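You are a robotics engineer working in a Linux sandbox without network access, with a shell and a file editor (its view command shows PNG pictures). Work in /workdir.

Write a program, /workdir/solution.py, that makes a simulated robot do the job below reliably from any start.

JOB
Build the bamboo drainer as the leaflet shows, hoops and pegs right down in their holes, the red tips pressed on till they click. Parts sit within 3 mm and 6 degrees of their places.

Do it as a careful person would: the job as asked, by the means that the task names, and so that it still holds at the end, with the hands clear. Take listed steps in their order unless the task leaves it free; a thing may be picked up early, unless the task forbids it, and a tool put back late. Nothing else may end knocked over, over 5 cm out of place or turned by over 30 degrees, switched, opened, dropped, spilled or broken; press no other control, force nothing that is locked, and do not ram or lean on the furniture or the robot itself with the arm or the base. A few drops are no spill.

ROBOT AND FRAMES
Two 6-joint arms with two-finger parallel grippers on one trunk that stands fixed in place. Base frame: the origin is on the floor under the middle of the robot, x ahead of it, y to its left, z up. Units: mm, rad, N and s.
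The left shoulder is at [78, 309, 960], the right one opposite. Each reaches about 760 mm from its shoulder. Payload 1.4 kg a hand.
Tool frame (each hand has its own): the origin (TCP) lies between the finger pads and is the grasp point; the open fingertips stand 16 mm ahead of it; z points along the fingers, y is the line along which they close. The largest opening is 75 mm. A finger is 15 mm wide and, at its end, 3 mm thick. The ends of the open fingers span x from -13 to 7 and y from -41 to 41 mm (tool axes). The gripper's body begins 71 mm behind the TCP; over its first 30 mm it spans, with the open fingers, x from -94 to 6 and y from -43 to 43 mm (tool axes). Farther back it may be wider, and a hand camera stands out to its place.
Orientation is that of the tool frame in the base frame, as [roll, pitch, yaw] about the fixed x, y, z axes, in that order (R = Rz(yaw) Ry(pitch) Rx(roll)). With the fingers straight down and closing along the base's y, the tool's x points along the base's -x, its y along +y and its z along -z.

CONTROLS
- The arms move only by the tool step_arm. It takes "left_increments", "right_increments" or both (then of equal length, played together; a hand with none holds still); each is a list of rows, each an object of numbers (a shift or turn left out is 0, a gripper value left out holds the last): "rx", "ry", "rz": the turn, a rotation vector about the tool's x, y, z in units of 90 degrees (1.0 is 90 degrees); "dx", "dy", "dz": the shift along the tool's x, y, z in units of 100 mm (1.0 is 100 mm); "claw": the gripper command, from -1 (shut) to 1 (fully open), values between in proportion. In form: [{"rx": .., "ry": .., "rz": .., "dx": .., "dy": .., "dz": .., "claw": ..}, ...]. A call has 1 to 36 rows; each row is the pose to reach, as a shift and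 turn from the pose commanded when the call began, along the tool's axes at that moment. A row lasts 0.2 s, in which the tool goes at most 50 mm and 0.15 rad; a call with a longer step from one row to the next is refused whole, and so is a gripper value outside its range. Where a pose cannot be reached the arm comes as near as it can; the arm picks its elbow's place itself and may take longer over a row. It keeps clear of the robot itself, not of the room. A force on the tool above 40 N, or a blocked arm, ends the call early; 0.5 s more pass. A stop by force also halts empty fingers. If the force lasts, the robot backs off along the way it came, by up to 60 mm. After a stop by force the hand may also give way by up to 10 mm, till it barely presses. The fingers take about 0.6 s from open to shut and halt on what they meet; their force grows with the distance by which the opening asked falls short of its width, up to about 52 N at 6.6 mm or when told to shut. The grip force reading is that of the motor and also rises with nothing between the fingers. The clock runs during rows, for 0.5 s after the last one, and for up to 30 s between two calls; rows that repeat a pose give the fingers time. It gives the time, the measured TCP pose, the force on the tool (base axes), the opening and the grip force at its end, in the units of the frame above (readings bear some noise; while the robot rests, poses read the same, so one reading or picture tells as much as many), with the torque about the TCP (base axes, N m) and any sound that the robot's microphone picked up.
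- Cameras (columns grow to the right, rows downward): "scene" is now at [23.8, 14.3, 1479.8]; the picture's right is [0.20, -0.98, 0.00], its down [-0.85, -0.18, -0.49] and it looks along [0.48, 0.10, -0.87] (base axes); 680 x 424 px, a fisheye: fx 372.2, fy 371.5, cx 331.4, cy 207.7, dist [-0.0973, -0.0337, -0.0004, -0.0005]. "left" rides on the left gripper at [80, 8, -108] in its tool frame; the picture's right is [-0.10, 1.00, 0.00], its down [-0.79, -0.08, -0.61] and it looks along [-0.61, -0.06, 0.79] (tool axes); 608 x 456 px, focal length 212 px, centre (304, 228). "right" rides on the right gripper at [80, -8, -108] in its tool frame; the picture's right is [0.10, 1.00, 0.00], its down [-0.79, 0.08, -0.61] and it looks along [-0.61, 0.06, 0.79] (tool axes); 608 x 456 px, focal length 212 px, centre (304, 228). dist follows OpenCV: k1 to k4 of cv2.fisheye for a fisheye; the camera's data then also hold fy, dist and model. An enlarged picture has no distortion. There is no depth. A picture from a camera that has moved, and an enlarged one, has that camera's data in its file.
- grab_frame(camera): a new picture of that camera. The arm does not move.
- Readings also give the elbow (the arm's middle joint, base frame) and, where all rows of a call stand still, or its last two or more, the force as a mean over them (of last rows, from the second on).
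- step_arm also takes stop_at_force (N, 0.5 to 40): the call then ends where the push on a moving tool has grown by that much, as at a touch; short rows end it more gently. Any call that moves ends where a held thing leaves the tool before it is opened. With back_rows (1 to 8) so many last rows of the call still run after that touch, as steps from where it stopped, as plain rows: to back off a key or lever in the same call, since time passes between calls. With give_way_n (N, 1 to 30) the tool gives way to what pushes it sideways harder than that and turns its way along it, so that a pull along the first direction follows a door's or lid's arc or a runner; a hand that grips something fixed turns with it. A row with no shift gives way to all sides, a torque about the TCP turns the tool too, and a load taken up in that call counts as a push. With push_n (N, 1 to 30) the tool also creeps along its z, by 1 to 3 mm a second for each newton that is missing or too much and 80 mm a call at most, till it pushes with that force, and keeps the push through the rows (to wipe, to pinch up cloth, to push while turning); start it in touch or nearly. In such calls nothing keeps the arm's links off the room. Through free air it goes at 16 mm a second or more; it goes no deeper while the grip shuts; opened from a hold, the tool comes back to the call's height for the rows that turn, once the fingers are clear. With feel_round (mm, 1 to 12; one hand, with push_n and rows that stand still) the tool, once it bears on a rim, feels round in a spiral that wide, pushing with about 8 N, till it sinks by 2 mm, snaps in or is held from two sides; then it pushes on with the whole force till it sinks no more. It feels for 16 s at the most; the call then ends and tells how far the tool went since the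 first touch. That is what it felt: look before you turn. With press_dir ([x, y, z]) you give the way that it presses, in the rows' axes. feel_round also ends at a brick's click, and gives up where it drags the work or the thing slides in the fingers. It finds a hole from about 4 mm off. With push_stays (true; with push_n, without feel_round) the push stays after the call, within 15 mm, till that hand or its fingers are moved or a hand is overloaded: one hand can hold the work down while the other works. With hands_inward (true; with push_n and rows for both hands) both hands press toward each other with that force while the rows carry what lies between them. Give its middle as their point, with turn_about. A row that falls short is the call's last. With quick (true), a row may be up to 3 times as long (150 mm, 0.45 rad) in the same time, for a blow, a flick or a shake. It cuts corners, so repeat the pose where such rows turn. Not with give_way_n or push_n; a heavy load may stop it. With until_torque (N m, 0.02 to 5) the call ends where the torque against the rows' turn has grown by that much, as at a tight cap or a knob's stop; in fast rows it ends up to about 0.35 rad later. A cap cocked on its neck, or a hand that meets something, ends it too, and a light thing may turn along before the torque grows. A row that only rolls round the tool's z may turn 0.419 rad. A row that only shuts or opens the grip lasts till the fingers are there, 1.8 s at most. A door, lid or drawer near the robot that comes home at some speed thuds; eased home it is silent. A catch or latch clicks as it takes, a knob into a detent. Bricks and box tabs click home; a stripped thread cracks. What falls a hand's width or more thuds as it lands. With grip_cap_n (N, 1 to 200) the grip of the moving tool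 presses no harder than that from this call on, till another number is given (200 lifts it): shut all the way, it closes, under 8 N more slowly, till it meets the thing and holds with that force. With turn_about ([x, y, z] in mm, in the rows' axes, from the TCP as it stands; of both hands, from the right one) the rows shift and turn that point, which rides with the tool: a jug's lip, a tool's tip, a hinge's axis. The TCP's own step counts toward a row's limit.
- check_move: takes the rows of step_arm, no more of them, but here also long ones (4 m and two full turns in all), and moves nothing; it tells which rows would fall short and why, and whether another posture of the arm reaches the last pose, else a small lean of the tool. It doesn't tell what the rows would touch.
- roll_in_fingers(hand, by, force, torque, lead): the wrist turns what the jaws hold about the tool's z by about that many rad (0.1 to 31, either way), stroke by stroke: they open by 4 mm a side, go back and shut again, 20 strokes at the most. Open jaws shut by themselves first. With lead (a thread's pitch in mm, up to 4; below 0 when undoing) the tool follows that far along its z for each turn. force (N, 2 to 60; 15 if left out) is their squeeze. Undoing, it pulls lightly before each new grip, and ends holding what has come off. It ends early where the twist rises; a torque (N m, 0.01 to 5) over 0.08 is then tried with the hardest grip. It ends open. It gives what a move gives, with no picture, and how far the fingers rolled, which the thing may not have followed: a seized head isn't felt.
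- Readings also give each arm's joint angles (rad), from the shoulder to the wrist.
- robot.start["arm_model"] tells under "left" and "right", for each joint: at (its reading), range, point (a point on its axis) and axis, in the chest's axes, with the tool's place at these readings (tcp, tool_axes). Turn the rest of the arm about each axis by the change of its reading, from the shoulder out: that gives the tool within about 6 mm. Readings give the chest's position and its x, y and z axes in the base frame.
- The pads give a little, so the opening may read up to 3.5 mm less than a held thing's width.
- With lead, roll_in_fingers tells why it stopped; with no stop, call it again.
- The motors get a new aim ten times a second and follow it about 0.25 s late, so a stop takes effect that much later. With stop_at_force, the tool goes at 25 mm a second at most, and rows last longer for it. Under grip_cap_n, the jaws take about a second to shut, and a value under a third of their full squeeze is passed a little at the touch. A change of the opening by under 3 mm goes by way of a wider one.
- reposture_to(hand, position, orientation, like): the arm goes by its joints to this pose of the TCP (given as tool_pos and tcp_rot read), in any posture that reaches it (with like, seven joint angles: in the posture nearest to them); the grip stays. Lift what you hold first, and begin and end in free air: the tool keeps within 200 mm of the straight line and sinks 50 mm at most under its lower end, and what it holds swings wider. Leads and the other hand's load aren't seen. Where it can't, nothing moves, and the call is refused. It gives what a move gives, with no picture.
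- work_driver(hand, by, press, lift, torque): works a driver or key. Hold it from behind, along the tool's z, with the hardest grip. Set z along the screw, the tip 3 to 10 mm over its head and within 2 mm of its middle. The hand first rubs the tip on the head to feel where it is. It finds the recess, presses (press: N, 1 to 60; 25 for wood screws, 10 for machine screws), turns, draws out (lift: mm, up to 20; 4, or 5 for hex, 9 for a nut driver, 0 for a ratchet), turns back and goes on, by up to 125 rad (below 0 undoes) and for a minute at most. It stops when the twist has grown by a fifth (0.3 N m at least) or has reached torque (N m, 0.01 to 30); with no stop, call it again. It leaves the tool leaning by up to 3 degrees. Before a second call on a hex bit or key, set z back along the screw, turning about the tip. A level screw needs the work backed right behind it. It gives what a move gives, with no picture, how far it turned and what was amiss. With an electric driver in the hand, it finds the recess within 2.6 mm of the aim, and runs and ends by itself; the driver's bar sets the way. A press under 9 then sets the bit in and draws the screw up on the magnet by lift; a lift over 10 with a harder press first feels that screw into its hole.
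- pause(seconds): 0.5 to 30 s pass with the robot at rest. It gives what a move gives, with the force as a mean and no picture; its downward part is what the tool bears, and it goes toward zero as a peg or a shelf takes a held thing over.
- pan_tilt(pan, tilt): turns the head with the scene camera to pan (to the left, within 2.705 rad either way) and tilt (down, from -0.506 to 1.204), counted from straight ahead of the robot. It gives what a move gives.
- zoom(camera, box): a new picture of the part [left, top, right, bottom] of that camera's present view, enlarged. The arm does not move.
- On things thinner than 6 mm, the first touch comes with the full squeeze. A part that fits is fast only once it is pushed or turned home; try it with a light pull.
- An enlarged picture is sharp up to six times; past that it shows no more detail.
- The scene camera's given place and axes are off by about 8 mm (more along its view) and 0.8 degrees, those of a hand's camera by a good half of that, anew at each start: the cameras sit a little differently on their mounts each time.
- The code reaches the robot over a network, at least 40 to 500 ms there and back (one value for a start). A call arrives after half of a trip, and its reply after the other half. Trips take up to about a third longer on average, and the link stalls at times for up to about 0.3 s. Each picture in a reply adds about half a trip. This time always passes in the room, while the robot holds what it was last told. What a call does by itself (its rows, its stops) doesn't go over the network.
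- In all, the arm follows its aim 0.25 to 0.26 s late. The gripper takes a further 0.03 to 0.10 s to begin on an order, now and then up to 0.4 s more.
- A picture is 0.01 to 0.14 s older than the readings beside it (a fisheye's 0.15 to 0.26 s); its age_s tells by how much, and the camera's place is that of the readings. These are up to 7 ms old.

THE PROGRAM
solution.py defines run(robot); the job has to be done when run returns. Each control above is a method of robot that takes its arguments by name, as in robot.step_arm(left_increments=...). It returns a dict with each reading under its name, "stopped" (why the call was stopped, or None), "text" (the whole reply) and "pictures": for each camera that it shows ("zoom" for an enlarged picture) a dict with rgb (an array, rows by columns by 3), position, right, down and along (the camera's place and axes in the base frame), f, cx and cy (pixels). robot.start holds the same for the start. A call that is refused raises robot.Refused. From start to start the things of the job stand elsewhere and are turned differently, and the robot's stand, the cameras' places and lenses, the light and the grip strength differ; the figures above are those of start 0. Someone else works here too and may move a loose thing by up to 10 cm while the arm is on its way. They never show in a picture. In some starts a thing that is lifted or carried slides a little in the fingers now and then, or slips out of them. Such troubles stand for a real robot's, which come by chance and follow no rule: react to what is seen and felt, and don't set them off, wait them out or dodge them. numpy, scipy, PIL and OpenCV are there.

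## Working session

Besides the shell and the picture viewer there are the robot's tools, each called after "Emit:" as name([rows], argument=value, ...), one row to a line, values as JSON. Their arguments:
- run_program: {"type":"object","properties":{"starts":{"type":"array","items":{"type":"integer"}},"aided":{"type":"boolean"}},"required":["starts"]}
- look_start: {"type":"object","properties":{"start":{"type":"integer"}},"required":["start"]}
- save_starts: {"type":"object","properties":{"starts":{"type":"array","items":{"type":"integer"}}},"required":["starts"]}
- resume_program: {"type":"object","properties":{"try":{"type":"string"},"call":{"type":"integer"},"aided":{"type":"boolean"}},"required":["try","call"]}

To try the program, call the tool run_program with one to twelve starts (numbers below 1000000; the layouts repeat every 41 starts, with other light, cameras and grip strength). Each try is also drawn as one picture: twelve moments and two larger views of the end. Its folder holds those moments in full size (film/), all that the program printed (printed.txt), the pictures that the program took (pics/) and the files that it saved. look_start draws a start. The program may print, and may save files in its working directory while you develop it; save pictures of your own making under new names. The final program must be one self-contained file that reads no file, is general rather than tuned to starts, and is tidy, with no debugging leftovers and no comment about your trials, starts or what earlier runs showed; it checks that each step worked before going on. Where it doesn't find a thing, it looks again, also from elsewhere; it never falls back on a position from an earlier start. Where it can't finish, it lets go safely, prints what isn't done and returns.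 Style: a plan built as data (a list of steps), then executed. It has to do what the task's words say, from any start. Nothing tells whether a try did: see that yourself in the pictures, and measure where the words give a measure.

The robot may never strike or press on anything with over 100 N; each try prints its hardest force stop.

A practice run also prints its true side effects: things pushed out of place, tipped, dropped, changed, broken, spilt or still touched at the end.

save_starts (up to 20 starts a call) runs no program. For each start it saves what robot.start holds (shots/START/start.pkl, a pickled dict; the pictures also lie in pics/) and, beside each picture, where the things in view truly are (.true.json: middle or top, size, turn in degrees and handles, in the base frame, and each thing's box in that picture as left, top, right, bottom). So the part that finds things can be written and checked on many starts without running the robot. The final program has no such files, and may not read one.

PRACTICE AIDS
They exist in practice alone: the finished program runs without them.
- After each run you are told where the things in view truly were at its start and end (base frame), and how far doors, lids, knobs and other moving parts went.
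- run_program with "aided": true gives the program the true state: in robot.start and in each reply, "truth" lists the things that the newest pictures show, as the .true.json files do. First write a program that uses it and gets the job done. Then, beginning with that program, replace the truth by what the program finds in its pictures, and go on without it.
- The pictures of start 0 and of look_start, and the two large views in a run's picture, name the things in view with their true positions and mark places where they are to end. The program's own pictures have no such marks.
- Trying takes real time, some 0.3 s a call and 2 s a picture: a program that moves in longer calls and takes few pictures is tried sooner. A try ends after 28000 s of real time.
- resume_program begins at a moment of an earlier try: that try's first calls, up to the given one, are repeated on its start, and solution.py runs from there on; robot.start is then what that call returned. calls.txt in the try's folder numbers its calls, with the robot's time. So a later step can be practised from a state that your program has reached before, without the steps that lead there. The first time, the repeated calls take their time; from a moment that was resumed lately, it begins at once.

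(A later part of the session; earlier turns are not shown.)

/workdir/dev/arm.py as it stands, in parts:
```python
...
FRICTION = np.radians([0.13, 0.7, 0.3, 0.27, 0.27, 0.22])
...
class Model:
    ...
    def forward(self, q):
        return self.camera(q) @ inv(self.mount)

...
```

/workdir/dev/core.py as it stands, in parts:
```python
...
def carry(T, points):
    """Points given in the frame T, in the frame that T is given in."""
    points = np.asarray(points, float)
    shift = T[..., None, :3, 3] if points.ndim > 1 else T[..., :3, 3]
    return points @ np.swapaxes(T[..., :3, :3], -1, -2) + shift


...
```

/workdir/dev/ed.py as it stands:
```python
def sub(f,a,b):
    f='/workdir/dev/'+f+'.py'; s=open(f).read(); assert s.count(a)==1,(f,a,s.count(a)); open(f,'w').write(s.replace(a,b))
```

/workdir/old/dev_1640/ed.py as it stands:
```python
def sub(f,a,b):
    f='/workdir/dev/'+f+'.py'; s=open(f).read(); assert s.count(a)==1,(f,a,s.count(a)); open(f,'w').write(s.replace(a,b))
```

```bash
cd /workdir && cat dev/skills.py
```

```text
# ---------------------------------------------------------------- handling a part

HOVER, FIRST_DIP = 7.0, 7.0    # how far over its mouth a part is aimed, and how far it is first let down into it
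GIVE = 1.0                     # how much lower than it is a part reads when it rests on something
LAST_STRETCH = 7.0             # only this near its seat is a part pushed hard
ASIDES = (0, 0, 1.5, -1.5, 0, 1.5j, -1.5j, 3.0, -3.0, 0)    # along the line of sight and across it
SLIDES = (0.0, 5.0, 10.0, 15.0, 20.0, 25.0)                 # how far a part may have slid down in the fingers
HELD_FAST, HELD_LOOSELY = doubt((0.2, 0.1, 0.2), (0.1, 0.2, 0.1)), doubt((3, 0.5, 3), (1.5, 6, 2))
LEAST_SUPPORT = 0.5
RIGHT_DOWN, UPRIGHT = 3.0, np.radians(0.8)    # how high a part may look in its seat, and how far it may lean


class Track:
    """The pose of some solids as the hand's camera makes it out, and the nudges that are still likely."""

    def __init__(self, solids, T, spread, pivot, swell=0.08):
        self.solids, self.T, self.spread, self.pivot, self.swell = solids, T, spread, pivot, swell

    def fit(self, view, others, drift, carrier=np.eye(4)):
        likely = joined(self.spread, own_axes(self.T, drift))
        return align(view, Body(self.solids, carrier @ self.T), others, likely, self.pivot, swell=self.swell)

    def accept(self, fit, carrier=np.eye(4)):
        self.T, self.spread = inv(carrier) @ fit.T, fit.spread


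class Handler:
    """Takes one part with one arm, at the tool's pose grasp, and brings it to another place."""

    def __init__(self, arm, bench, part, grasp):
        self.arm, self.bench, self.part, self.kind = arm, bench, part, part.kind
        self.origin, self.grasp, self.held = part.place, grasp, None
        self.niches = [part.place] if part.holder else []
        arm.sounds = []

    # -- looking

    def watch(self, thing, spot):
        """Begins to follow a thing with the hand's camera; spot is the point that matters."""
        likely = doubt((4, 4, 2), (0.5, 0.5, 1.5) if stands(thing.T) else 3.0)
        self.track = Track(thing.whole(), thing.T, own_axes(thing.T, likely), carry(inv(thing.T), spot))
        self.thing, self.included, self.anchor = thing, [thing] + thing.contents, thing.T
        self.looked_from, self.bias = self.arm.tool, np.zeros(3)

    def narrow_to(self, place):
        """Goes on with just what the part goes into: another part, or else the base's ring and empty holes."""
        host = next(iter(self.thing.parts_at(place.pose)), None)
        if host:
            spot = carry(inv(host.T) @ self.anchor, self.track.pivot)
            self.track = Track(host.kind.solids, self.as_seen(host.T), doubt((1.5, 1.5, 1.0), (0.7, 0.7, 0.1)), spot)
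            self.thing, self.anchor = host, host.T
        elif place.pose[2, 3] > CUP_FLOOR / 2:
            raise Trouble(f'the part that takes the {self.kind.name} is not in its place')
        else:
            feet = np.vstack([[0, 0, 0]] + [carry(part.pose, part.kind.feet) for part in self.thing.contents])
            self.track.solids = [RING] + [mouth for mouth in MOUTHS
                                          if np.linalg.norm((feet - mouth.middle)[:, :2], axis=1).min() > 5]
        self.included = [self.thing]

    def as_seen(self, T):
        """A pose of the bench, where the hand's camera has it."""
        return self.track.T @ inv(self.anchor) @ T

    def surroundings(self, but=()):
        return [body.at(self.as_seen(body.T)) for body in self.bench.bodies(but)] + self.arm.in_the_way()

    def carried(self):
        return [Body(self.kind.solids, self.arm.tool @ self.held.T)] if self.held else []

    def picture(self, reach):
        points = [carry(self.track.T, around([self.track.pivot], reach))]
        return self.arm.view(np.vstack(points + [body.balls()[:, :3] for body in self.carried()]), 10.0)

    def look(self, reach, needed=True, at_held=True):
        """Takes a picture of the held part and so far round the spot, and brings both up to date."""
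        view = self.picture(reach)
        if self.held and at_held:
            self.look_at_held(view)
        moved = np.linalg.norm(gap(self.looked_from, self.arm.tool) * [1, 1, 1, 200, 200, 200])
        drift = doubt(0.6 + min(0.02 * moved, 1.5), 0.1 + min(0.002 * moved, 0.3))
        fit = self.track.fit(view, self.surroundings(self.included) + self.carried(), drift)
        if fit.support >= LEAST_SUPPORT:
            self.track.accept(fit)
            self.looked_from = self.arm.tool
        elif needed or fit.count >= 60 and not self.sees_whole():
            raise Trouble(f'the hand does not see the {self.thing.kind.name} where it was')
        return view

    def sees_whole(self):
        """Whether a wide picture shows what is watched, with all that stands on it, where it was."""
        whole = self.thing.holder or self.thing
        others = self.surroundings([whole] + whole.contents) + self.carried()
        return align(self.picture(150.0), Body(whole.whole(), self.as_seen(whole.T)), others,
                     doubt(1.5, 0.3)).support >= LEAST_SUPPORT

    def look_at_held(self, view=None):
        """Brings the held part's pose up to date.  That it has slid is believed of a close picture only."""
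        points = self.carried()[0].balls()[:, :3]
        close = view or self.arm.view(np.vstack([points, points - SLIDES[-2] * UP]), 12.0)
        tool, others = self.arm.tool, self.surroundings()
        fit = self.held.fit(close, others, HELD_FAST, tool)
        if fit.count < 12:
            return
        downward = joined(HELD_FAST, np.r_[2.5 * tool[2, :3], 0, 0, 0][:, None])
        rivals = [(self.held.fit(close, others, drift, shifted(tool, -slide * UP)), handicap + 0.003 * slide)
                  for drift, handicap in ((downward, 0.06), (HELD_LOOSELY, 0.15)) for slide in SLIDES]
        rival, handicap = max(rivals, key=lambda pair: pair[0].support - pair[1])
        if rival.support - handicap > fit.support or fit.support < LEAST_SUPPORT:
            if view:
                return self.look_at_held()
            fit = rival
        if fit.support < LEAST_SUPPORT:
            raise Trouble(f'the hand does not see the {self.kind.name} between its fingers')
        self.held.accept(fit, tool)

    def seen_in_place(self, view, seat):
        """The part's pose on the bench, taking it that its lower end is in line with its seat; or None."""
        fit = align(view, Body(self.kind.solids, self.as_seen(seat)), self.surroundings([self.part]),
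                    doubt((0.3, 0.3, 3.0), (1.5, 1.5, 2.0)), self.kind.travel / 2 * UP, swell=0.3)
        return self.anchor @ inv(self.track.T) @ fit.T if fit.support >= LEAST_SUPPORT and fit.count >= 20 else None

    # -- taking

    def grips_it(self):
        return -4.0 < self.arm.opening - self.kind.width < 2.0

    def approach(self, site):
        """Brings the open hand to the part, looking at it on the way."""
        arm, kind, part, tool = self.arm, self.kind, self.part, self.grasp
        way, reach = site.empty_way(tool), kind.height / 2 + (50 if part.holder else 15)
        arm.travel(arm.reach(way[-1]), site.ceiling - 5, opening=opening_for(kind))
        self.watch(part.holder or part, part.middle)
        self.look(reach, needed=False)
        rise = way[-1, 2, 3] - way[3, 2, 3]
        for height in (rise / 2, 0.0) if rise > 60 else (0.0,):
            way = site.empty_way(self.as_seen(tool))[:2:-1]
            arm.go(way[(way[:, 2, 3] > way[-1, 2, 3] + height - 1) & (way[:, 2, 3] < arm.tool[2, 3] + 6)])
            self.look(reach)

    def reach_in(self, tool):
        """The open hand lines up where it stands back from that pose, and goes to it along its fingers."""
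        self.arm.settle(backed(tool), self.kind.in_fingers * UP, np.array([2.0, 2.0, 2.5, 0.03, 0.03, 0.03]))
        self.arm.go(backed(tool, np.linspace(BACK_OFF, 0.0, 4)[1:]), 10.0)

    def take(self):
        arm, kind, part, tool = self.arm, self.kind, self.part, self.grasp
        site, grip_point = self.bench.site(arm, part, part.place), kind.in_fingers * UP
        try:
            self.approach(site)
        except Trouble:
            found = None if part.holder else self.bench.search(part, [part.middle[:2]], 130.0, arm)
            if found is not None:
                part.put(found)
            raise
        self.reach_in(self.as_seen(tool))
        lies_low = lowest(site.fingers[1], tool, site.ground) < 2.0
        arm.settle(shifted(self.as_seen(tool), -2.0 * lies_low * UP), grip_point,
                   np.array([1.2, 1.2, 1.5, 0.02, 0.02, 0.02]), 3 if lies_low else 5)
        arm.set_opening(0.0, grip_cap_n=kind.squeeze)
        if not self.grips_it():
            raise Trouble(f'the fingers closed to {arm.opening:.0f} mm on the {kind.name}')
        held, meant = inv(arm.tool) @ self.as_seen(part.T), inv(tool) @ part.T
        pivot = carry(inv(meant), grip_point)
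        self.held = Track(kind.solids, shifted(meant, (carry(held, pivot) - grip_point) * [1, 0, 1]),
                          own_axes(meant, doubt((1.5, 0.8, 1.5), (1.0, 1.5, 1.0))), pivot, swell=0.3)
        self.way_out = site.loaded_way(self.as_seen(tool))
        self.bench.lift(part)
        arm.go(self.way_out[1:4], 6.0)
        arm.go(self.way_out[3:])
        self.look_at_held()

    # -- delivering

    def deliver(self, place):
        arm, board = self.arm, place.holder or self.bench.base
        site = self.bench.site(arm, self.part, place, LEAST_CARE)
        tool = cheapest_placing(site, inv(self.held.T))
        if tool is None:
            raise Trouble(f'the {self.kind.name} cannot be brought to its place as it is held')
        seat, way = tool @ self.held.T, site.loaded_way(tool)
        arm.travel(arm.reach(way[-1]), site.ceiling - 5, self.load())
        self.watch(board, seat[:3, 3] + site.depth * UP)
        if place.holder:
            self.fit_in(site, seat, Place(inv(board.T) @ seat, board))
        else:
            self.set_down(way)
            self.release(Place(seat, None))

    def set_down(self, way):
        """Goes down this way, which leads up, till the part rests."""
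        self.arm.go(way[:0:-1])
        self.arm.settle(shifted(way[0], -2.0 * UP), self.held.T[:3, 3], np.array([2, 2, 1.5, 0.03, 0.03, 0.03]), 3)

    def fit_in(self, site, seat, place):
        arm, kind = self.arm, self.kind
        self.look(90.0, needed=False)
        for height in kind.travel + np.array([45.0, 18.0]):
            way = site.loaded_way(self.goal(seat, 0.0))[::-1]
            rise, now = (way @ self.held.T)[:, 2, 3] - self.as_seen(seat)[2, 3], self.offset(seat)[2]
            if now > height + 12:
                arm.go(way[(rise > height - 6) & (rise < now + 6)])
                self.look(70.0, needed=False)
        if place.holder is self.bench.base:
            self.narrow_to(place)
        self.niches.append(place)
        arm.sounds = []
        for aside in ASIDES:
            correction = self.enter(seat, aside)
            if self.press(seat) and self.is_in(seat):
                return self.let_go(seat, place)
            self.bias = self.bias + correction
            rise = np.linspace(0, kind.travel + HOVER + 3 - self.offset(seat)[2], 6)[1:]
            arm.go(shifted(arm.tool, np.outer(rise, UP)), 6.0)
        raise Trouble(f'the {kind.name} does not go into its place')

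    def load(self):
        return placed(self.kind.solids, self.held.T) if self.held else []

    def goal(self, seat, height):
        """The tool's pose at which the held part is so far over its seat."""
        return shifted(self.as_seen(seat), self.bias + height * UP) @ inv(self.held.T)

    def offset(self, seat):
        """The nudge from the seat to the held part."""
        return gap(shifted(self.as_seen(seat), self.bias), self.arm.tool @ self.held.T)

    def enter(self, seat, aside):
        """Aims the part's lower end at the mouth of its place, or so far aside, and feels for the way in.

        Pictures leave some doubt along the line of sight.  If the part stays on the edge, its height there
        settles that: gives the shift of the aim that follows from it."""
        arm, kind, foot = self.arm, self.kind, self.held.T[:3, 3]
        tolerance = np.array([0.8, 0.8, 2.0, 0.015, 0.015, 0.01 if len(kind.feet) > 1 else 0.04])
        for _ in range(4):
            arm.settle(self.goal(seat, kind.travel + HOVER), foot, tolerance)
            self.look(30.0, needed=False)
            if (np.abs(self.offset(seat) / tolerance)[[0, 1, 3, 4, 5]] < 2.5).all():
                break
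        sight = unit(seat[:3, 3] + kind.travel * UP - arm.model.camera(arm.q)[:3, 3])
        aside = aside * (unit(sight[:2]) @ [1, 1j])
        seat = shifted(seat, [aside.real, aside.imag, 0.0])
        arm.settle(self.goal(seat, kind.travel + 3.0), foot, tolerance, 4)
        arm.spiral(self.goal(seat, kind.travel - FIRST_DIP), foot, kind.feel)
        height = self.offset(seat)[2] - kind.travel + GIVE
        return sight * sight[2] / (sight[2] ** 2 + 0.15) * height * (-4.5 < height < 15.0)

    def clicked(self):
        at_seat = self.kind is TIP and self.niches
        return bool(at_seat) and any('snap' in sound or 'click' in sound for sound in self.arm.sounds)

    def press(self, seat):
        """Lets the part down, pushing harder where it sticks, and eases off again; whether it got down."""
        arm, foot, (least, most) = self.arm, self.held.T[:3, 3], self.kind.push
        lag, force, left = arm.aim - arm.q, 0.0, self.offset(seat)[2]
        stretch = NUB_LENGTH + 1.0 if self.kind is TIP else LAST_STRETCH
        for _ in range(40):
            if self.clicked() or left < -ASTRAY or np.linalg.norm(self.offset(seat)[:2]) > ASTRAY:
                break
            try:
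                arm.bear(arm.reach(self.goal(seat, left - max(3.0, left / 3))), lag, foot, force)
            except Trouble:
                if not self.grips_it():
                    raise
                break
            before, left = left, self.offset(seat)[2]
            lag = lag + 0.4 * (arm.reach(self.goal(seat, left)) - arm.q)
            if before - left < 1.0:
                if force >= (least if left < 1.0 else most if left < stretch else 3.0):
                    break
                force += 3.0
        arm.bear(arm.reach(self.goal(seat, self.offset(seat)[2])), arm.sag + arm.heading * FRICTION / 2, foot, 0.0)
        return self.clicked() if self.kind is TIP else left < stretch

    def is_in(self, seat):
        """Whether the part is so deep in its place that it can be let go."""
        self.arm.settle(self.goal(seat, self.offset(seat)[2] - 1.0), self.kind.in_fingers * UP,
                        np.array([1.0, 1.0, 3.0, 0.03, 0.03, 0.03]), 3)
        if self.kind is TIP:
            return True
        found = self.seen_in_place(self.look(30.0, needed=False, at_held=False), seat)
        height = self.offset(seat)[2] if found is None else found[2, 3] - seat[2, 3]
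        return height < min(0.4 * self.kind.travel, LAST_STRETCH)

    def set_upright(self, tool):
        """A hoop has play in its holes.  The fingers go back to where it should stand, and close on it there."""
        arm, tool = self.arm, self.as_seen(tool)
        arm.go(backed(tool, np.array([1.5, 1.0]) * BACK_OFF), 10.0)    # a run-up takes up the joints' friction
        self.reach_in(tool)
        arm.settle(tool, self.kind.in_fingers * UP, np.array([0.7, 0.7, 2.5, 0.03, 0.03, 0.03]))
        arm.set_opening(self.kind.width)
        self.back_off()

    def let_go(self, seat, place):
        """Leaves the part in its seat and makes sure that it stays there; of a tip, its click has told that."""
        arm, part, board, tool = self.arm, self.part, place.holder, seat @ inv(self.held.T)
        self.release(place)
        if part.is_fitted:
            return
        self.track.pivot, reach = carry(inv(self.anchor), part.middle), self.kind.height / 2 + 15
        found = self.seen_in_place(self.look(reach, needed=False), seat)
        for _ in range(3):
            if found is not None and len(self.kind.feet) > 1 and abs(found[:3, 2] @ seat[:3, 0]) > UPRIGHT:
                self.set_upright(tool)
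                found = self.seen_in_place(self.look(reach, needed=False), seat)
        if found is None or found[2, 3] > seat[2, 3] + RIGHT_DOWN - 0.5:
            arm.rise(part.middle[2] + self.kind.height / 2 + 2 * HEADROOM)
            self.watch(board, part.middle)
            found = self.seen_in_place(self.look(90.0, needed=False), seat)
        part.is_fitted = found is None or found[2, 3] < seat[2, 3] + RIGHT_DOWN
        if found is None:
            self.bench.lose(part, part.middle, self.niches)
            raise Trouble(f'the hand does not see the {self.kind.name} in its place')
        if not part.is_fitted:
            part.put(inv(board.T) @ found, board)
            raise Trouble(f'the {self.kind.name} has not stayed right down')

    # -- leaving off

    def back_off(self):
        self.arm.set_opening(opening_for(self.kind))
        self.arm.go(backed(self.arm.tool, np.linspace(10.0, BACK_OFF, 3)), 10.0)

    def release(self, place):
        self.held = self.bench.lifted = None
        self.part.put(*place)
        self.part.is_fitted = self.clicked()
        self.back_off()

    def retreat(self):
        """Takes the hand up and out of the scene camera's way, with the part if it still has it."""
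        arm = self.arm
        if self.held and self.clicked():
            self.release(self.niches[-1])
        if self.held and not self.grips_it():
            self.held = None
            self.bench.lose(self.part, arm.tool[:3, 3], self.niches)
        if not self.held and arm.opening < self.kind.width + FINGER_ROOM:
            arm.set_opening(opening_for(self.kind))
            if lowest(fingers(arm.opening), arm.tool) < self.bench.ceiling() - HEADROOM:
                arm.go(backed(arm.tool, [BACK_OFF]), 10.0)
        arm.park(self.bench.ceiling(), self.load())

    def put_back(self):
        """Returns the part to where it was taken: by sight, or failing that, the way it came."""
        try:
            self.deliver(self.origin)
        except Trouble:
            self.retreat()
        if self.held:
            self.arm.travel(self.arm.reach(self.way_out[-1]), self.bench.ceiling(), self.load())
            self.set_down(self.way_out)
            self.release(Place(None, None))
            self.bench.lose(self.part, self.way_out[0, :3, 3], self.niches)

    def leave_off(self):
        self.retreat()
        if self.held:
            self.put_back()
            self.retreat()
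```

```bash
cd /workdir && cat dev/head.py dev/core.py dev/job.py dev/calib.py
```

```text
"""Builds the bamboo drainer: hoops, cup, divider, pegs and red tips, in the leaflet's order.

The scene camera finds the base, the packings and the loose parts by fitting their shapes to the edges in its pictures.
Each arm then learns its own errors by looking at the base's holes.  For every step of the plan a grasp is chosen that
suits both ends of the way; the hand's camera guides the taking and the fitting, and the last millimetres are felt.
A step counts as done once the part is seen down in its place (a tip: heard to click), and stays so only as long as
the scene camera shows it there.  Units: mm, rad and N; poses are 4 x 4 matrices.
"""
from collections import namedtuple
from copy import copy
from dataclasses import dataclass

import cv2
import numpy as np
from scipy.optimize import least_squares
from scipy.spatial import ConvexHull
from scipy.spatial.transform import Rotation

UP = np.array([0.0, 0.0, 1.0])


# ---------------------------------------------------------------- geometry

def unit(v):
    v = np.asarray(v, float)
    return v / np.maximum(np.linalg.norm(v, axis=-1, keepdims=True), 1e-12)


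def rot(vector):
    return Rotation.from_rotvec(np.reshape(vector, (-1, 3))).as_matrix().reshape(np.shape(vector) + (3,))


def rotvec(R):
    return Rotation.from_matrix(R).as_rotvec()


def rot_about(axis, angle):
    return rot(np.multiply.outer(angle, np.eye(3)['xyz'.index(axis)]))


def frame(R=None, p=(0.0, 0.0, 0.0)):
    R = np.eye(3) if R is None else np.asarray(R)
    p = np.asarray(p, float)
    T = np.zeros(np.broadcast_shapes(R.shape[:-2], p.shape[:-1]) + (4, 4))
    T[..., :3, :3], T[..., :3, 3], T[..., 3, 3] = R, p, 1.0
    return T


def upright(p, yaw=0.0):
    return frame(rot_about('z', yaw), p)


def inv(T):
    Rt = np.swapaxes(T[..., :3, :3], -1, -2)
    return frame(Rt, -(Rt @ T[..., :3, 3:])[..., 0])


def carry(T, points):
    """Points given in the frame T, in the frame that T is given in."""
    points = np.asarray(points, float)
    shift = T[..., None, :3, 3] if points.ndim > 1 else T[..., :3, 3]
    return points @ np.swapaxes(T[..., :3, :3], -1, -2) + shift


def shifted(T, d):
    return frame(T[..., :3, :3], T[..., :3, 3] + d)


def nudged(T, x):
    """T shifted by x[:3] and turned about its origin by x[3:], in the outer axes."""
    x = np.asarray(x, float)
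    return frame(rot(x[..., 3:]) @ T[..., :3, :3], T[..., :3, 3] + x[..., :3])


def gap(A, B):
    """The nudge that takes A to B."""
    return np.r_[B[:3, 3] - A[:3, 3], rotvec(B[:3, :3] @ A[:3, :3].T)]


def yaw_of(T):
    return np.arctan2(T[1, 0], T[0, 0])


def wrap(angle, period=2 * np.pi):
    return (angle + period / 2) % period - period / 2


# ---------------------------------------------------------------- kinematics

SHOULDER_OUT, UPPER_ARM, FOREARM, WRIST_LINK = 20.0, 264.0, (245.0, 60.0), 74.0
WRIST_TO_TCP = np.array([44.0, 0.0, 166.3])
FINGERS_DOWN = np.diag([-1.0, 1.0, -1.0])
LEAST_BEND = 0.15


class Chain:
    """One arm's kinematics.  Angles: swing, shoulder, elbow, wrist pitch, wrist yaw, roll,
    all zero with the upper arm upright and the fingers straight down."""

    def __init__(self, model, chest):
        keep = [0, 1, 3, 4, 5, 6]
        side = np.sign(model['axis'][0][2])
        self.root = np.array([*model['point'][0][:2], 0.0]) + chest
        sign = np.array([side, 1, 1, 1, -side, side])
        zero = np.array([0, 0, 1, 1, 1, 0]) * np.pi / 2
        ends = (np.array(model['range'])[keep] - zero[:, None]) * sign[:, None]
        self.low, self.high = ends.min(1), ends.max(1)
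        self.low[2] = LEAST_BEND - np.arctan2(*FOREARM)

    def links(self, q):
        """The frames after each joint, and the tool's."""
        q = np.asarray(q, float)
        offsets = (self.root, (SHOULDER_OUT, 0, 0), (0, 0, UPPER_ARM), (FOREARM[0], 0, FOREARM[1]),
                   (0, 0, -WRIST_LINK), (0, 0, 0))
        signs = (1, 1, 1, 1, 1, -1)
        frames, T = [], np.eye(4)
        for i, axis in enumerate('zyyyxz'):
            T = T @ frame(rot_about(axis, signs[i] * q[..., i]), offsets[i])
            frames.append(T)
        return frames + [T @ frame(FINGERS_DOWN, FINGERS_DOWN @ WRIST_TO_TCP)]

    def forward(self, q):
        return self.links(q)[-1]

    def inverse(self, T):
        """Joint angles for tool poses; the elbow is NaN where the arm is too short."""
        R = T[..., :3, :3]
        wrist = T[..., :3, 3] - R @ WRIST_TO_TCP - self.root
        swing = np.arctan2(wrist[..., 1], wrist[..., 0])
        M = rot_about('z', -swing) @ R @ FINGERS_DOWN
        pitch = np.arctan2(M[..., 0, 2], M[..., 2, 2])
        yaw = -np.arcsin(np.clip(M[..., 1, 2], -1, 1))
        roll = -np.arctan2(M[..., 1, 0], M[..., 1, 1])
        out = np.hypot(wrist[..., 0], wrist[..., 1]) + WRIST_LINK * np.sin(pitch) - SHOULDER_OUT
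        rise = wrist[..., 2] + WRIST_LINK * np.cos(pitch)
        fore = np.hypot(*FOREARM)
        cosine = (out ** 2 + rise ** 2 - UPPER_ARM ** 2 - fore ** 2) / (2 * UPPER_ARM * fore)
        bend = np.where(np.abs(cosine) < 1, np.arccos(np.clip(cosine, -1, 1)), np.nan)
        shoulder = np.arctan2(out, rise) - np.arctan2(fore * np.sin(bend), UPPER_ARM + fore * np.cos(bend))
        elbow = bend - np.arctan2(*FOREARM)
        return np.stack([swing, shoulder, elbow, pitch - shoulder - elbow, yaw, roll], -1)

    def margin(self, q):
        """How far the angles are from the joints' ends (rad); negative when out of reach."""
        spare = np.minimum(q - self.low, self.high - q).min(-1)
        stretch = 4 * (np.cos(LEAST_BEND / 2) - np.cos((q[..., 2] + np.arctan2(*FOREARM)) / 2))
        return np.nan_to_num(np.minimum(spare, stretch), nan=-1.0)


def aimed(p, heading, lean, roll=0.0):
    """A tool pose whose fingers lean from straight down toward heading, rolled about that line."""
    return frame(rot_about('z', heading) @ rot_about('x', roll) @ rot_about('y', np.pi - lean), p)


# ---------------------------------------------------------------- the job

TRIES = 8
SETBACKS = (Trouble, ArithmeticError, ValueError)
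LOOKOUTS = ((300, 150), (440, 150), (440, 400), (300, 400))    # ahead of the chest and out to the arm's side


def make_plan(base, arms):
    """The leaflet's steps in its order; within one, the place farthest from the arm comes first."""
    def far_first(step):
        root = arms[step.number > 5].model.root
        return step.number, -np.linalg.norm((carry(base, step.spot) - root)[:2])

    return sorted(LEAFLET, key=far_first)


def insist(action, *arguments):
    """Does something, anew as long as it goes wrong; the last trouble is passed on."""
    for _ in range(TRIES - 1):
        try:
            return action(*arguments)
        except SETBACKS as trouble:
            print(f'Once more: {trouble}.')
    return action(*arguments)


def look_around(bench, arms, thing):
    """Looks from above, with the hands' cameras, for a thing that the scene camera does not show."""
    ceiling = bench.ceiling()
    for arm in arms:
        for ahead, aside in LOOKOUTS:
            if thing.pose is None:
                spot = bench.chest[:2] + (ahead, aside * np.sign(arm.rest[0]))
                outward = unit(spot - arm.model.root[:2])
                arm.travel(arm.reach(aimed([*spot, ceiling + 40.0], np.arctan2(*outward[::-1]), 0.2)), ceiling)
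                thing.put(bench.search(thing, [spot + 110.0 * outward], 170.0, arm))
        arm.park(ceiling)


def handler_for(bench, arms, parts, place, care):
    """A handler for the handiest of the parts, by the nearest arm that can bring it to the place; or None."""
    for arm in sorted(arms, key=lambda arm: abs(arm.model.root[1] - parts[0].middle[1])):
        found = cheapest_grasp([bench.site(arm, part, part.place, care) for part in parts],
                               bench.site(arm, parts[0], place, care))
        if found:
            return Handler(arm, bench, parts[found[0]], found[1])
    return None


def choose(bench, arms, kind, goal):
    """A handler for a part of that kind, and where it is to go: to the goal, or to a stopover on its way there.
    First comes a part that is in its place but not yet home, then one that has tumbled."""
    candidates = goal.holder.parts_at(goal.pose, kind) or [
        part for part in bench.parts if part.kind is kind and part.holder is not bench.base]
    if all((part.holder or part).pose is None for part in candidates):
        look_around(bench, arms, candidates[0].holder or candidates[0])
    parts = [part for part in candidates if (part.holder or part).pose is not None]
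    if not parts:
        raise Trouble(f'the {kind.name} is nowhere to be seen')
    for care in USUAL_CARE, LESS_CARE:
        for group in [part for part in parts if not stands(part.T)], [part for part in parts if stands(part.T)]:
            handler = group and handler_for(bench, arms, group, goal, care)
            if handler:
                return handler, goal
    for part in parts:
        for stopover in bench.stopovers(part):
            if any(cheapest_grasp([bench.site(arm, part, stopover)], bench.site(arm, part, goal)) for arm in arms):
                handler = handler_for(bench, arms, [part], stopover, USUAL_CARE)
                if handler:
                    return handler, stopover
    raise Trouble(f'neither hand can bring the {kind.name} to its place')


def move(bench, handler, place):
    """Takes the part to the place.  However that goes, the hand ends empty and out of the way."""
    try:
        handler.take()
        handler.deliver(place)
    except Trouble as trouble:
        bench.failed.append(handler.arm.tool)
        insist(handler.retreat)
        if not handler.held:
            raise
        print(f'Once more: {trouble}.')
        bench.review()
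        handler.deliver(place)
    finally:
        insist(handler.leave_off)


def undone(bench, steps):
    return [step for step in steps
            if not any(part.is_fitted for part in bench.base.parts_at(frame(None, step.spot), step.kind))]


def carry_out(bench, arms, plan):
    """Has a go at the first step that is not done and looks the table over, till it shows all of them done."""
    goes = []
    while undone(bench, plan):
        step = undone(bench, plan)[0]
        if goes.count(step) == TRIES:
            raise Trouble(f'the {step.kind.name} could not be fitted')
        if step not in goes:
            bench.failed = []
        goes.append(step)
        try:
            move(bench, *choose(bench, arms, step.kind, Place(frame(None, step.spot), bench.base)))
        except SETBACKS as trouble:
            print(f'Once more: {trouble}.')
        insist(bench.review)


def run(robot):
    bench = None
    try:
        arms = [Arm(robot, side) for side in ('left', 'right')]
        for arm in arms:
            insist(arm.park, lowest(fingers(FULL_OPENING), arm.tool) - HEADROOM)
        bench = insist(Bench, robot)
        insist(bench.review)
        for arm in arms:
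            insist(calibrate, arm, bench)
        carry_out(bench, arms, make_plan(bench.base.T, arms))
        print('The drainer is built.')
    except (*SETBACKS, robot.Refused) as trouble:
        print(f'Stopped: {trouble}.')
        for step in undone(bench, LEAFLET) if bench else LEAFLET:
            print(f'Not done: step {step.number}, a {step.kind.name}.')


# ---------------------------------------------------------------- getting to know an arm

FIXES = 8
FINGER_OUTLINE = np.array([(6.5, 45.3, -10.0), (6.5, 40.7, 15.5), (6.5, 39.8, 16.6), (6.5, 37.6, 15.2),
                           (-3.7, 37.5, 15.2), (-16.5, 37.5, 1.5), (-24.0, 37.5, -10.0)])    # of an open finger
FINGERTIPS = FINGER_OUTLINE[2] * [[1, 1, 1], [1, -1, 1]]


def lookouts(model, base, ceiling, count):
    """Joint angles, far apart, at which the hand keeps well above the table and sees the base's holes."""
    toward = np.arctan2(*(base[:3, 3] - model.root)[1::-1])
    q = CHANCE.uniform([toward - 0.7, -0.2, -0.9, -1.5, -0.7, -1.0], [toward + 0.9, 1.0, 0.6, -0.15, 0.7, 1.0],
                       (20000, 6))
    q[:, 0] = toward + (q[:, 0] - toward) * np.sign(model.root[1])
    tools, holes = model.forward(q), carry(base, HOLES)
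    seen = carry(inv(tools @ model.mount), holes)
    height = carry(tools, model.mount[:3, 3])[:, 2] - base[2, 3]
    good = ((np.abs(seen[..., :2]) < 0.8 * HAND_VIEW * seen[..., 2:]).all((1, 2))
            & (np.linalg.norm(seen, axis=2).max(1) < np.minimum(520, 2.1 * height))
            & (tools[:, 0, 3] > model.root[0] + 190) & (tools[:, 0, 3] < base[0, 3] + 60))
    hand = model.shell[:-2] + fingers(FULL_OPENING)
    q = np.array([angles for angles, T in zip(q[good][:400], tools[good])
                  if lowest(hand + model.shell[-1:], T) > ceiling
                  and hidden([Body(hand, T)], carry(T, model.mount[:3, 3]), holes).sum() <= 1]).reshape(-1, 6)
    chosen = list(q[np.argsort(np.linalg.norm(q - q.mean(0), axis=1))[:1]])
    while 0 < len(chosen) < count:
        chosen.append(q[np.linalg.norm(q[:, None] - chosen, axis=2).min(1).argmax()])
    return chosen


def mount_from_fingers(views, mount):
    """The camera's pose in the tool frame, from like pictures of the open fingers before different things; or None."""
    lines = [line for outline in (FINGER_OUTLINE, FINGER_OUTLINE * [1, -1, 1]) for line in zip(outline, outline[1:])]
    blend = {'rgb': np.mean([view.rgb for view in views], 0), 'f': views[0].f,
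             **dict(zip(('cx', 'cy'), views[0].centre))}
    fit = align(View(blend, mount), Body([Block(PALM[0].corners, lines)], np.eye(4)), [],
                own_axes(inv(mount), doubt((4.0, 4.0, 8.0), 0.5)), mount[:3, 3], tries=600)
    return inv(fit.T) @ mount if fit.support > 0.85 else None


def calibrate(arm, bench):
    """Looks at the bare base from several postures to learn where the camera and the fingers truly are."""
    arm.model = model = Model(arm.robot.start, arm.side)
    base, ceiling, finger_views, mount = bench.base.T, bench.ceiling() + 40.0, [], None
    for q in lookouts(model, base, ceiling, 2 * FIXES):
        arm.travel(q, ceiling, opening=FULL_OPENING)
        arm.drive([arm.aim])
        view = arm.view(carry(base, HOLES), 25.0 + 45.0 / (1 + len(model.fixes)))
        seen = base_from_holes(view, base[2, 3])
        if seen is not None:
            model.learn(arm.q, base @ inv(seen) @ view.T)
        if mount is None:
            finger_views.append(arm.view(carry(arm.tool, FINGERTIPS), 22.0))
            mount = mount_from_fingers(finger_views, model.told_mount) if len(finger_views) >= 4 else None
        if mount is not None:
            model.mount, model.shell = mount, PALM + [camera_housing(mount)]
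            if len(model.fixes) >= FIXES:
                break
    arm.park(ceiling)
    bench.review()
    if mount is None or len(model.fixes) < FIXES:
        raise Trouble(f'the {arm.side} hand could not make out the base or its own fingers')
    if np.abs(carry(bench.base.T, HOLES) - carry(base, HOLES)).max() > 5.0:
        raise Trouble('the base has been moved')
```

```bash
cd /workdir && grep -n "wrap(" dev/*.py | cut -c1-140; grep -n "FRICTION\|SLACK" dev/*.py | cut -c1-170; grep -n "count" dev/survey.py dev/vision.py | cut -c1-150; cat dev/rec.py dev/dbg.py | head -150
```

```text
dev/core.py:67:def wrap(angle, period=2 * np.pi):
dev/dbg.py:22:def _wrap(cls, name, after=None, before=None):
dev/dbg.py:40:_wrap(Track, 'accept', before=_acc)
dev/dbg.py:41:_wrap(Bench, 'search', after=lambda b, r, t, m, reach, eye: _R and len(_R.log) > 75 and _say(' SEARCH', t.kind.name, reach, ty
dev/dbg.py:45:_wrap(Arm, 'follow', before=_slack)
dev/dbg.py:51:_wrap(Handler, 'take', before=_take)
dev/dbg.py:52:_wrap(Handler, 'deliver', before=lambda h, p: (_H.__setitem__(1, None), _say('FIT', _f(p.pose[:3, 3]), p.holder and p.holder.k
dev/dbg.py:54:_wrap(Handler, 'enter', before=_enter, after=lambda h, r, *a: _say('  corr', _f(r), 'bias', _f(h.bias)))
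dev/dbg.py:67:_wrap(Handler, 'look', after=lambda h, r, *a, **k: h.held is not None and _say('  look', _off(), _truth(h)))
dev/dbg.py:68:_wrap(Arm, 'settle', after=lambda a, r, goal, point, *x, **k: _say('  settle', r, _g(gap(goal @ frame(None, point), a.tool @ f
dev/dbg.py:69:_wrap(Arm, 'go', after=lambda a, r, *x, **k: _off() and _say('  go', _off(), 'F', _f(a.reply[a.side + '_force'], 0)))
dev/dbg.py:70:_wrap(Arm, 'spiral', after=lambda a, r, *x, **k: _say('  wriggle', _off(), 'F', _f(a.reply[a.side + '_force'], 0)))
dev/dbg.py:71:_wrap(Arm, 'bear', after=lambda a, r, q, lag, p, force: _say('  bear', force, _off(), 'F', _f(a.reply[a.side + '_force'], 0)))
dev/dbg.py:72:_wrap(Arm, 'set_opening', after=lambda a, r, *x, **k: _say('  opening', a.opening, 'grip', a.reply[a.side + '_grasp_force']))
dev/dbg.py:73:_wrap(Handler, 'seen_in_place', after=lambda h, r, view, seat: _say(' SEEN', h.kind.name, None if r is None else _g(gap(seat, 
dev/dbg.py:74:_wrap(Handler, 'put_back', before=lambda h: _say(' PUT BACK'))
dev/dbg.py:80:_wrap(Arm, 'read', after=_read)
dev/dbg.py:91:_wrap(Handler, 'set_upright', before=lambda h, t: _say(' UPRIGHT'))
dev/dbg.py:92:_wrap(Handler, 'sees_whole', after=lambda h, r: _say(' WHOLE', r))
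dev/dbg.py:93:_wrap(Arm, 'note_sag', before=lambda a: np.abs(a.strain).max() > MOST_SAG and _say('  REBASE', _f(np.degrees(a.strain))))
dev/dbg.py:94:_wrap(Bench, 'shows', after=lambda b, r, part, T: not r and _say(' NOT SHOWN', part.kind.name, _f(T[:3, 3], 0)))
dev/arm.py:6:FRICTION = np.radians([0.13, 0.7, 0.3, 0.27, 0.27, 0.22])
dev/arm.py:8:SLACK = 2.5 * FRICTION    # no joint that is held back is driven harder than by so much more lag
dev/arm.py:91:        return self.aim - self.q - self.heading * FRICTION
dev/arm.py:125:        strain = np.clip(self.strain, self.sag - SLACK, self.sag + SLACK)
dev/arm.py:129:            aims.append(q + strain + self.heading * FRICTION * (1 + boost))
dev/dbg.py:43:    over = np.abs(a.strain - a.sag) > SLACK
dev/dbg.py:44:    if over.any(): _say('  slack', np.flatnonzero(over), _f((a.strain - a.sag) / FRICTION))
dev/exp_rep.py:14:            up=d+np.sign(d)*2*FRICTION*(np.abs(d)>1e-3)
dev/exp_rep.py:18:            q1=a.q.copy(); q1[1]+=FRICTION[1]; e=np.radians([0,-2.6,0,0,0,0])
dev/exp_rep.py:21:                a.drive([q0+up*t for t in (1,1)]+[m.inverse(T)+FRICTION*2.2*(-1)**(k//2)*(1-k/14) for k in range(14)]+[m.inverse(T)])
dev/exp_spiral.py:24:                self.free_lag = arm.aim - arm.q - arm.heading * FRICTION
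dev/exp_spiral.py:29:                    arm.bear(arm.reach(self.goal(st, kind.travel - 11)), self.free_lag + arm.heading * FRICTION, self.held.T[:3, 3], f)
dev/skills.py:273:        arm.bear(arm.reach(self.goal(seat, self.offset(seat)[2])), arm.sag + arm.heading * FRICTION / 2, foot, 0.0)
dev/survey.py:85:def few_best(ratings, poses, point, count):
dev/survey.py:89:        if len(chosen) < count and all(np.linalg.norm(carry(poses[i], point) - carry(T, point)) > 12
dev/survey.py:106:        for count, kept in ((24, 300), (120, 30)):
dev/survey.py:107:            some = np.linspace(0, len(points) - 1, min(len(points), count)).astype(int)
dev/survey.py:282:        return T, (fit.support - (0.45 if is_level else 0.5)) * fit.count / view.f
dev/vision.py:5:FAINT_EDGE = 0.015     # change of brightness per pixel, as a share, that counts as half an edge
dev/vision.py:6:CHANGE = 0.15          # change of colour, as a share of the brightness, that counts as one
dev/vision.py:7:EDGE_SAMPLES = 40      # how many edge points count as independent
dev/vision.py:63:        pixels = np.dstack(np.meshgrid(*[np.arange(count) + 0.5 for count in self.size]))
dev/vision.py:130:Fit = namedtuple('Fit', 'T support count spread')
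dev/vision.py:146:    for play, count in ((1e3, tries), (3.0, tries // 2), (1e-3, 0), (1e-3, 0)):
dev/vision.py:156:        steps = np.vstack([np.zeros(7), 1.2 * chance.normal(size=(count, 7)) @ scatter.T])
dev/vision.py:175:    count, labels, stats, _ = cv2.connectedComponentsWithStats((red < 0.6 * ground).astype(np.uint8))


# ---------------------------------------------------------------- dev recorder
import pickle as _pk, time as _tm
class Rec:
    def __init__(self, robot):
        self._r = robot; self.start = robot.start; self.Refused = robot.Refused; self.log = []; self.npic = 0; self.notes = []
        self.log.append(('start', {}, self._strip(robot.start, False)))
    def _strip(self, r, count=True):
        o = {k: v for k, v in r.items() if k != 'pictures'}
        o['pictures'] = {}
        for c, p in r.get('pictures', {}).items():
            o['pictures'][c] = {k: v for k, v in p.items() if k != 'rgb'}
            if count:
                o['pictures'][c]['n'] = p['n'] = self.npic; self.npic += 1
        return o
    def __getattr__(self, name):
        f = getattr(self._r, name)
        def call(**kw):
            try:
                r = f(**kw)
            except self.Refused as e:
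                self.log.append((name, kw, {'refused': str(e)})); raise
            self.log.append((name, kw, self._strip(r)))
            return r
        return call
    def note(self, *a):
        self.notes.append((len(self.log) - 1,) + a)
    def save(self):
        _pk.dump({'log': self.log, 'notes': self.notes}, open('log.pkl', 'wb'))


# ---------------------------------------------------------------- dev tracing
import traceback as _tb
_R = None; _T = []; _Q = [0]
def _say(*a): _T.append('%3d ' % len(_R.log) + ' '.join(str(x) for x in a))
def _f(v, n=1): return '[' + ' '.join('%.*f' % (n, x) for x in np.ravel(v)) + ']'
def _g(g): return _f(g[:3]) + _f(np.degrees(g[3:]))
_view_init = View.__init__
def _vi(self, picture, T): _view_init(self, picture, T); self.n = picture.get('n')
View.__init__ = _vi
_align = align
def align(view, body, others, likely, pivot=(0, 0, 0), tries=150, swell=0.08):
    f = _align(view, body, others, likely, pivot, tries, swell)
    if not _Q[0]: _R.note('fit', view.n, view.outline(body.at(f.T), others)[1].astype(np.float32), f.support, f.T, body.T, view.T)
    if _Q[0]: return f
    if tries > 100 and _H[0] is not None: _R.note('ctx', view.n, _H[0].kind.name, _H[0].arm.tool, _H[0].arm.opening, likely, pivot)
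    if tries > 100:
        P = frame(None, pivot)
        _say('   fit pic', view.n, 'solids', len(body.solids), 'sup %.2f n %d' % (f.support, f.count), 'moved', _g(gap(body.T @ P, f.T @ P)))
    return f
def _wrap(cls, name, after=None, before=None):
    f = getattr(cls, name)
    def g(self, *a, **k):
        if before: before(self, *a, **k)
        r = f(self, *a, **k)
        if after: after(self, r, *a, **k)
        return r
    setattr(cls, name, g)
_H = [None, None]
_fit0 = Track.fit
def _fit(t, view, others, drift, carrier=np.eye(4)):
    _Q[0] = _H[0] is not None and t is _H[0].held and drift is not HELD_FAST
    try: return _fit0(t, view, others, drift, carrier)
    finally: _Q[0] = 0
Track.fit = _fit
def _acc(t, fit, carrier=np.eye(4)):
    g = gap(carrier @ t.T @ frame(None, t.pivot), fit.T @ frame(None, t.pivot))
    if _H[0] is not None and t is _H[0].held and np.linalg.norm(g[:3]) > 2.5: _say('  SLID', _g(g), 'sup %.2f' % fit.support)
_wrap(Track, 'accept', before=_acc)
_wrap(Bench, 'search', after=lambda b, r, t, m, reach, eye: _R and len(_R.log) > 75 and _say(' SEARCH', t.kind.name, reach, type(eye).__name__, r is not None and _f(carry(r, t.kind.height / 2 * UP), 0) + _f(r[:3, 2])))
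def _slack(a, *x, **k):
    over = np.abs(a.strain - a.sag) > SLACK
    if over.any(): _say('  slack', np.flatnonzero(over), _f((a.strain - a.sag) / FRICTION))
_wrap(Arm, 'follow', before=_slack)
def _off():
    h, seat = _H
    return _g(h.offset(seat)) if h is not None and h.held is not None and seat is not None else ''
def _lean(T): return '%.0f' % np.degrees(np.arccos(min(1, -T[2, 2])))
def _take(h): _H[:] = h, None; _say('TAKE', h.kind.name, _f(h.part.middle, 0), 'lean', _lean(h.grasp), h.arm.side, '' if stands(h.part.T) else 'TUMBLED ' + _f(h.part.T[:3, 2]))
_wrap(Handler, 'take', before=_take)
_wrap(Handler, 'deliver', before=lambda h, p: (_H.__setitem__(1, None), _say('FIT', _f(p.pose[:3, 3]), p.holder and p.holder.kind.name, _f(p.pose[:3, 2]))))
def _enter(h, seat, aside): _H[:] = h, seat; _say(' enter lean', _lean(h.arm.tool), _off())
_wrap(Handler, 'enter', before=_enter, after=lambda h, r, *a: _say('  corr', _f(r), 'bias', _f(h.bias)))
def _truth(h):
    t = next((r['truth'] for _, _, r in _R.log[::-1] if 'truth' in r), None)
    if not t or h.held is None: return ''
    me = carry(h.arm.tool @ h.held.T, h.kind.height / 2 * UP); key = h.kind.name.split()[-1]
    mine = [x for x in t if x['name'].split()[-1] == key]
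    if not mine: return ''
    x = min(mine, key=lambda x: np.linalg.norm(x['centre'] - me))
    b = _R.start['truth']; b = next((y for y in b if y['name'] == 'drainer base'), None)
    if b is None: return ''
    c = np.array(b['centre']) + [0, 0, 7]; seen = h.as_seen(h.bench.base.T)
    T = seen @ inv(frame(h.bench.base.T[:3, :3], c))
    return 'ERR ' + _f(me - carry(T, x['centre'])) + ' tilt true %s mine %.0f' % (x['tilt'], np.degrees(np.arccos(min(1, (h.arm.tool @ h.held.T)[2, 2]))))
_wrap(Handler, 'look', after=lambda h, r, *a, **k: h.held is not None and _say('  look', _off(), _truth(h)))
_wrap(Arm, 'settle', after=lambda a, r, goal, point, *x, **k: _say('  settle', r, _g(gap(goal @ frame(None, point), a.tool @ frame(None, point)))))
_wrap(Arm, 'go', after=lambda a, r, *x, **k: _off() and _say('  go', _off(), 'F', _f(a.reply[a.side + '_force'], 0)))
_wrap(Arm, 'spiral', after=lambda a, r, *x, **k: _say('  wriggle', _off(), 'F', _f(a.reply[a.side + '_force'], 0)))
_wrap(Arm, 'bear', after=lambda a, r, q, lag, p, force: _say('  bear', force, _off(), 'F', _f(a.reply[a.side + '_force'], 0)))
_wrap(Arm, 'set_opening', after=lambda a, r, *x, **k: _say('  opening', a.opening, 'grip', a.reply[a.side + '_grasp_force']))
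_wrap(Handler, 'seen_in_place', after=lambda h, r, view, seat: _say(' SEEN', h.kind.name, None if r is None else _g(gap(seat, r))))
_wrap(Handler, 'put_back', before=lambda h: _say(' PUT BACK'))
def _tr(self, *a): Exception.__init__(self, *a); _R and _say(' retreat Trouble:', *a)
Trouble.__init__ = _tr
def _read(a, r, reply):
    t = [l for l in reply['text'].split('\n') if l and not l.startswith(('left', 'right', 'time', 'chest', 'head', 'stops so far'))]
    if _R and len(_R.log) > 1 and (t or reply.get('stopped')): _say('  !!', t, reply.get('stopped'))
_wrap(Arm, 'read', after=_read)
work = run
def run(robot):
    global _R
    _R = Rec(robot)
    try:
        work(_R)
    except Exception:
        _say(_tb.format_exc()[-1500:]); print(_T[-1].strip().split('\n')[-1])
    finally:
        _R.save(); open('trace.txt', 'w').write('\n'.join(_T) + '\n')
_wrap(Handler, 'set_upright', before=lambda h, t: _say(' UPRIGHT'))
_wrap(Handler, 'sees_whole', after=lambda h, r: _say(' WHOLE', r))
_wrap(Arm, 'note_sag', before=lambda a: np.abs(a.strain).max() > MOST_SAG and _say('  REBASE', _f(np.degrees(a.strain))))
_wrap(Bench, 'shows', after=lambda b, r, part, T: not r and _say(' NOT SHOWN', part.kind.name, _f(T[:3, 3], 0)))
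```

```bash
cd /workdir/dev && cat > /tmp/e1.py <<'EOF'
from ed import sub
sub('arm', '''SLACK = 2.5 * FRICTION    # no joint that is held back is driven harder than by so much more lag
''', '''SLACK = 2.5 * FRICTION    # no joint that is held back is driven harder than by so much more lag
EASY_REACH, FAR_FRICTION = 380.0, np.radians([0, 0.0014, 0, 0, 0, 0])    # beyond that reach, so much more per mm
''')
sub('arm', '''    @property
    def strain(self):
        """How far the joints lag their aims, apart from friction.  In free air that is their sag."""
        return self.aim - self.q - self.heading * FRICTION
''', '''    def drag(self, q):
        """How far the joints lag their aims through friction, at these angles and moving as they last did."""
        reach = np.linalg.norm((carry(self.model.told.forward(q), HAND_WEIGHT) - self.model.root)[:2])
        return self.heading * (FRICTION + FAR_FRICTION * max(reach - EASY_REACH, 0.0))

    @property
    def strain(self):
        """How far the joints lag their aims, apart from friction.  In free air that is their sag."""
        return self.aim - self.q - self.drag(self.q)
''')
sub('arm', "aims.append(q + strain + self.heading * FRICTION * (1 + boost))", "aims.append(q + strain + self.drag(q) * (1 + boost))")
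sub('arm', "MOST_SAG = np.radians(2.5)\n", "HAND_WEIGHT = np.array([-35.0, 0.0, -110.0])    # where it acts, in the tool frame\nMOST_SAG = np.radians(2.5)\n")
sub('skills', "arm.sag + arm.heading * FRICTION / 2", "arm.sag + arm.drag(arm.q) / 2")
sub('core', '''

def wrap(angle, period=2 * np.pi):
    return (angle + period / 2) % period - period / 2
''', '')
sub('vision', "    count, labels, stats, _ = cv2", "    _, labels, stats, _ = cv2")
EOF
python3 /tmp/e1.py 2>&1 || PYTHONPATH=. python3 /tmp/e1.py; sed -n 172,189p vision.py; cat fric.py | head -50
```

```text
Traceback (most recent call last):
  File "/tmp/e1.py", line 1, in <module>
    from ed import sub
ModuleNotFoundError: No module named 'ed'
    """The middles and areas (px) of small dark spots on bright wood."""
    red = view.rgb[:, :, 0].astype(np.float32)
    ground = cv2.morphologyEx(red, cv2.MORPH_CLOSE, np.ones((51, 51), np.uint8))
    _, labels, stats, _ = cv2.connectedComponentsWithStats((red < 0.6 * ground).astype(np.uint8))
    spots = []
    for i, (x, y, w, h, area) in enumerate(stats):
        if area < 8 or max(w, h) > 50 or min(x, y) < 5 or x + w > view.size[0] - 5 or y + h > view.size[1] - 5:
            continue
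        patch = np.s_[y - 5:y + h + 5, x - 5:x + w + 5]
        away = cv2.distanceTransform((labels[patch] != i).astype(np.uint8), cv2.DIST_L2, 3)
        wood = view.rgb[patch][(away > 2.5) & (away <= 5)].astype(float)
        r, g, b = np.median(wood, 0)
        if r > 1.15 * b and g > 0.55 * r and wood[:, 0].std() < 0.1 * r and red[patch][away == 0].min() < 0.7 * r:
            share = np.clip((1 - red[patch] / r) * 2 - 0.3, 0, 1) * (away <= 2.5)
            rows, columns = np.indices(share.shape)
            spots.append([(columns * share).sum() / share.sum() + x - 4.5,
                          (rows * share).sum() / share.sum() + y - 4.5, share.sum()])
    return np.array(spots).reshape(-1, 3)
import sys,glob,os; sys.path.insert(0,'dev')
from lib import *
from logs import Log
def calls(run, side):
    L=Log(run); st=L.log[0][2]
    ch=Chain(st['arm_model'][side],np.array(st['chest position']))
    cmd=read_pose(st,side); out=[]; q0=ch.inverse(cmd)
    for i,(n,kw,r) in enumerate(L.log):
        if n!='step_arm' or side+'_increments' not in kw or side+'_tool_pos' not in r: continue
        W=kw[side+'_increments']
        Ds=frame(Rotation.from_rotvec(np.array([[w['rx'],w['ry'],w['rz']] for w in W])*np.pi/2).as_matrix(),np.array([[w['dx'],w['dy'],w['dz']] for w in W])*100)
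        A=ch.inverse(np.concatenate([cmd[None],cmd@Ds])); cmd=cmd@Ds[-1]; q=ch.inverse(read_pose(r,side))
        if r['stopped']: cmd=read_pose(r,side); out.append(None); q0=q; continue
        T=ch.forward(q); P=ch.forward(q+np.vstack([np.zeros(6),1e-4*np.eye(6)]))@frame(None,[-35,0,-110])
        lever=(P[1:,2,3]-P[0,2,3])/1e-4
        dA=np.diff(A,axis=0); mono=np.abs(dA[len(dA)//2:].sum(0))>0.98*np.abs(dA[len(dA)//2:]).sum(0)
        out.append(dict(i=i,n=len(W),q=q,lag=A[-1]-q,dq=q-q0,lever=lever,p=T[:3,3],move=np.linalg.norm(T[:3,3]-ch.forward(q0)[:3,3]),dir=np.sign(dA[len(dA)//2:].sum(0))*mono)); q0=q
    return out
rows=[]
for k,run in enumerate(sorted(sum([glob.glob('runs/'+a+'*') for a in sys.argv[1:]],[]))):
    for s,side in enumerate(('left','right')):
        C=[c for c in calls(run,side) if c is None or (c['move']>18 and c['n']<30)]
        for a,b in zip(C,C[1:]):
            if a is None or b is None or np.linalg.norm(a['p']-b['p'])>130: continue
            for j in range(6):
                if a['dir'][j]*b['dir'][j]<0 and min(a['dq'][j]*a['dir'][j],b['dq'][j]*b['dir'][j])>np.radians(0.7):
                    rows.append((2*k+s,j,np.degrees((a['lag'][j]-b['lag'][j])*a['dir'][j]/2),abs(a['lever'][j]+b['lever'][j])/2))
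R=np.array(rows); R=R[np.isfinite(R).all(1)]; np.save('/tmp/fric.npy',R)
for j in range(6):
    r=R[R[:,1]==j]
    if len(r)<10: continue
    x=least_squares(lambda x:x[0]+x[1]*r[:,3]/100-r[:,2],[0.3,0],loss='soft_l1',f_scale=0.1).x
    res=r[:,2]-x[0]-x[1]*r[:,3]/100
    per=[np.median(r[r[:,0]==k,2]/(x[0]+x[1]*r[r[:,0]==k,3]/100)) for k in np.unique(r[:,0]) if (r[:,0]==k).sum()>=4]
    print('joint',j,'n',len(r),'fit %.2f + %.3f per 100mm'%tuple(x),'mad %.2f'%np.median(np.abs(res)),'per-arm scale',np.round(np.percentile(per,[0,25,50,75,100]),2) if per else '')
    e=np.percentile(r[:,3],[0,20,40,60,80,95,100])
    print('    ',' | '.join('%.0f: %.2f'%(np.median(r[m,3]),np.median(r[m,2])) for a,b in zip(e,e[1:]) for m in [(r[:,3]>=a)&(r[:,3]<=b)]))
```

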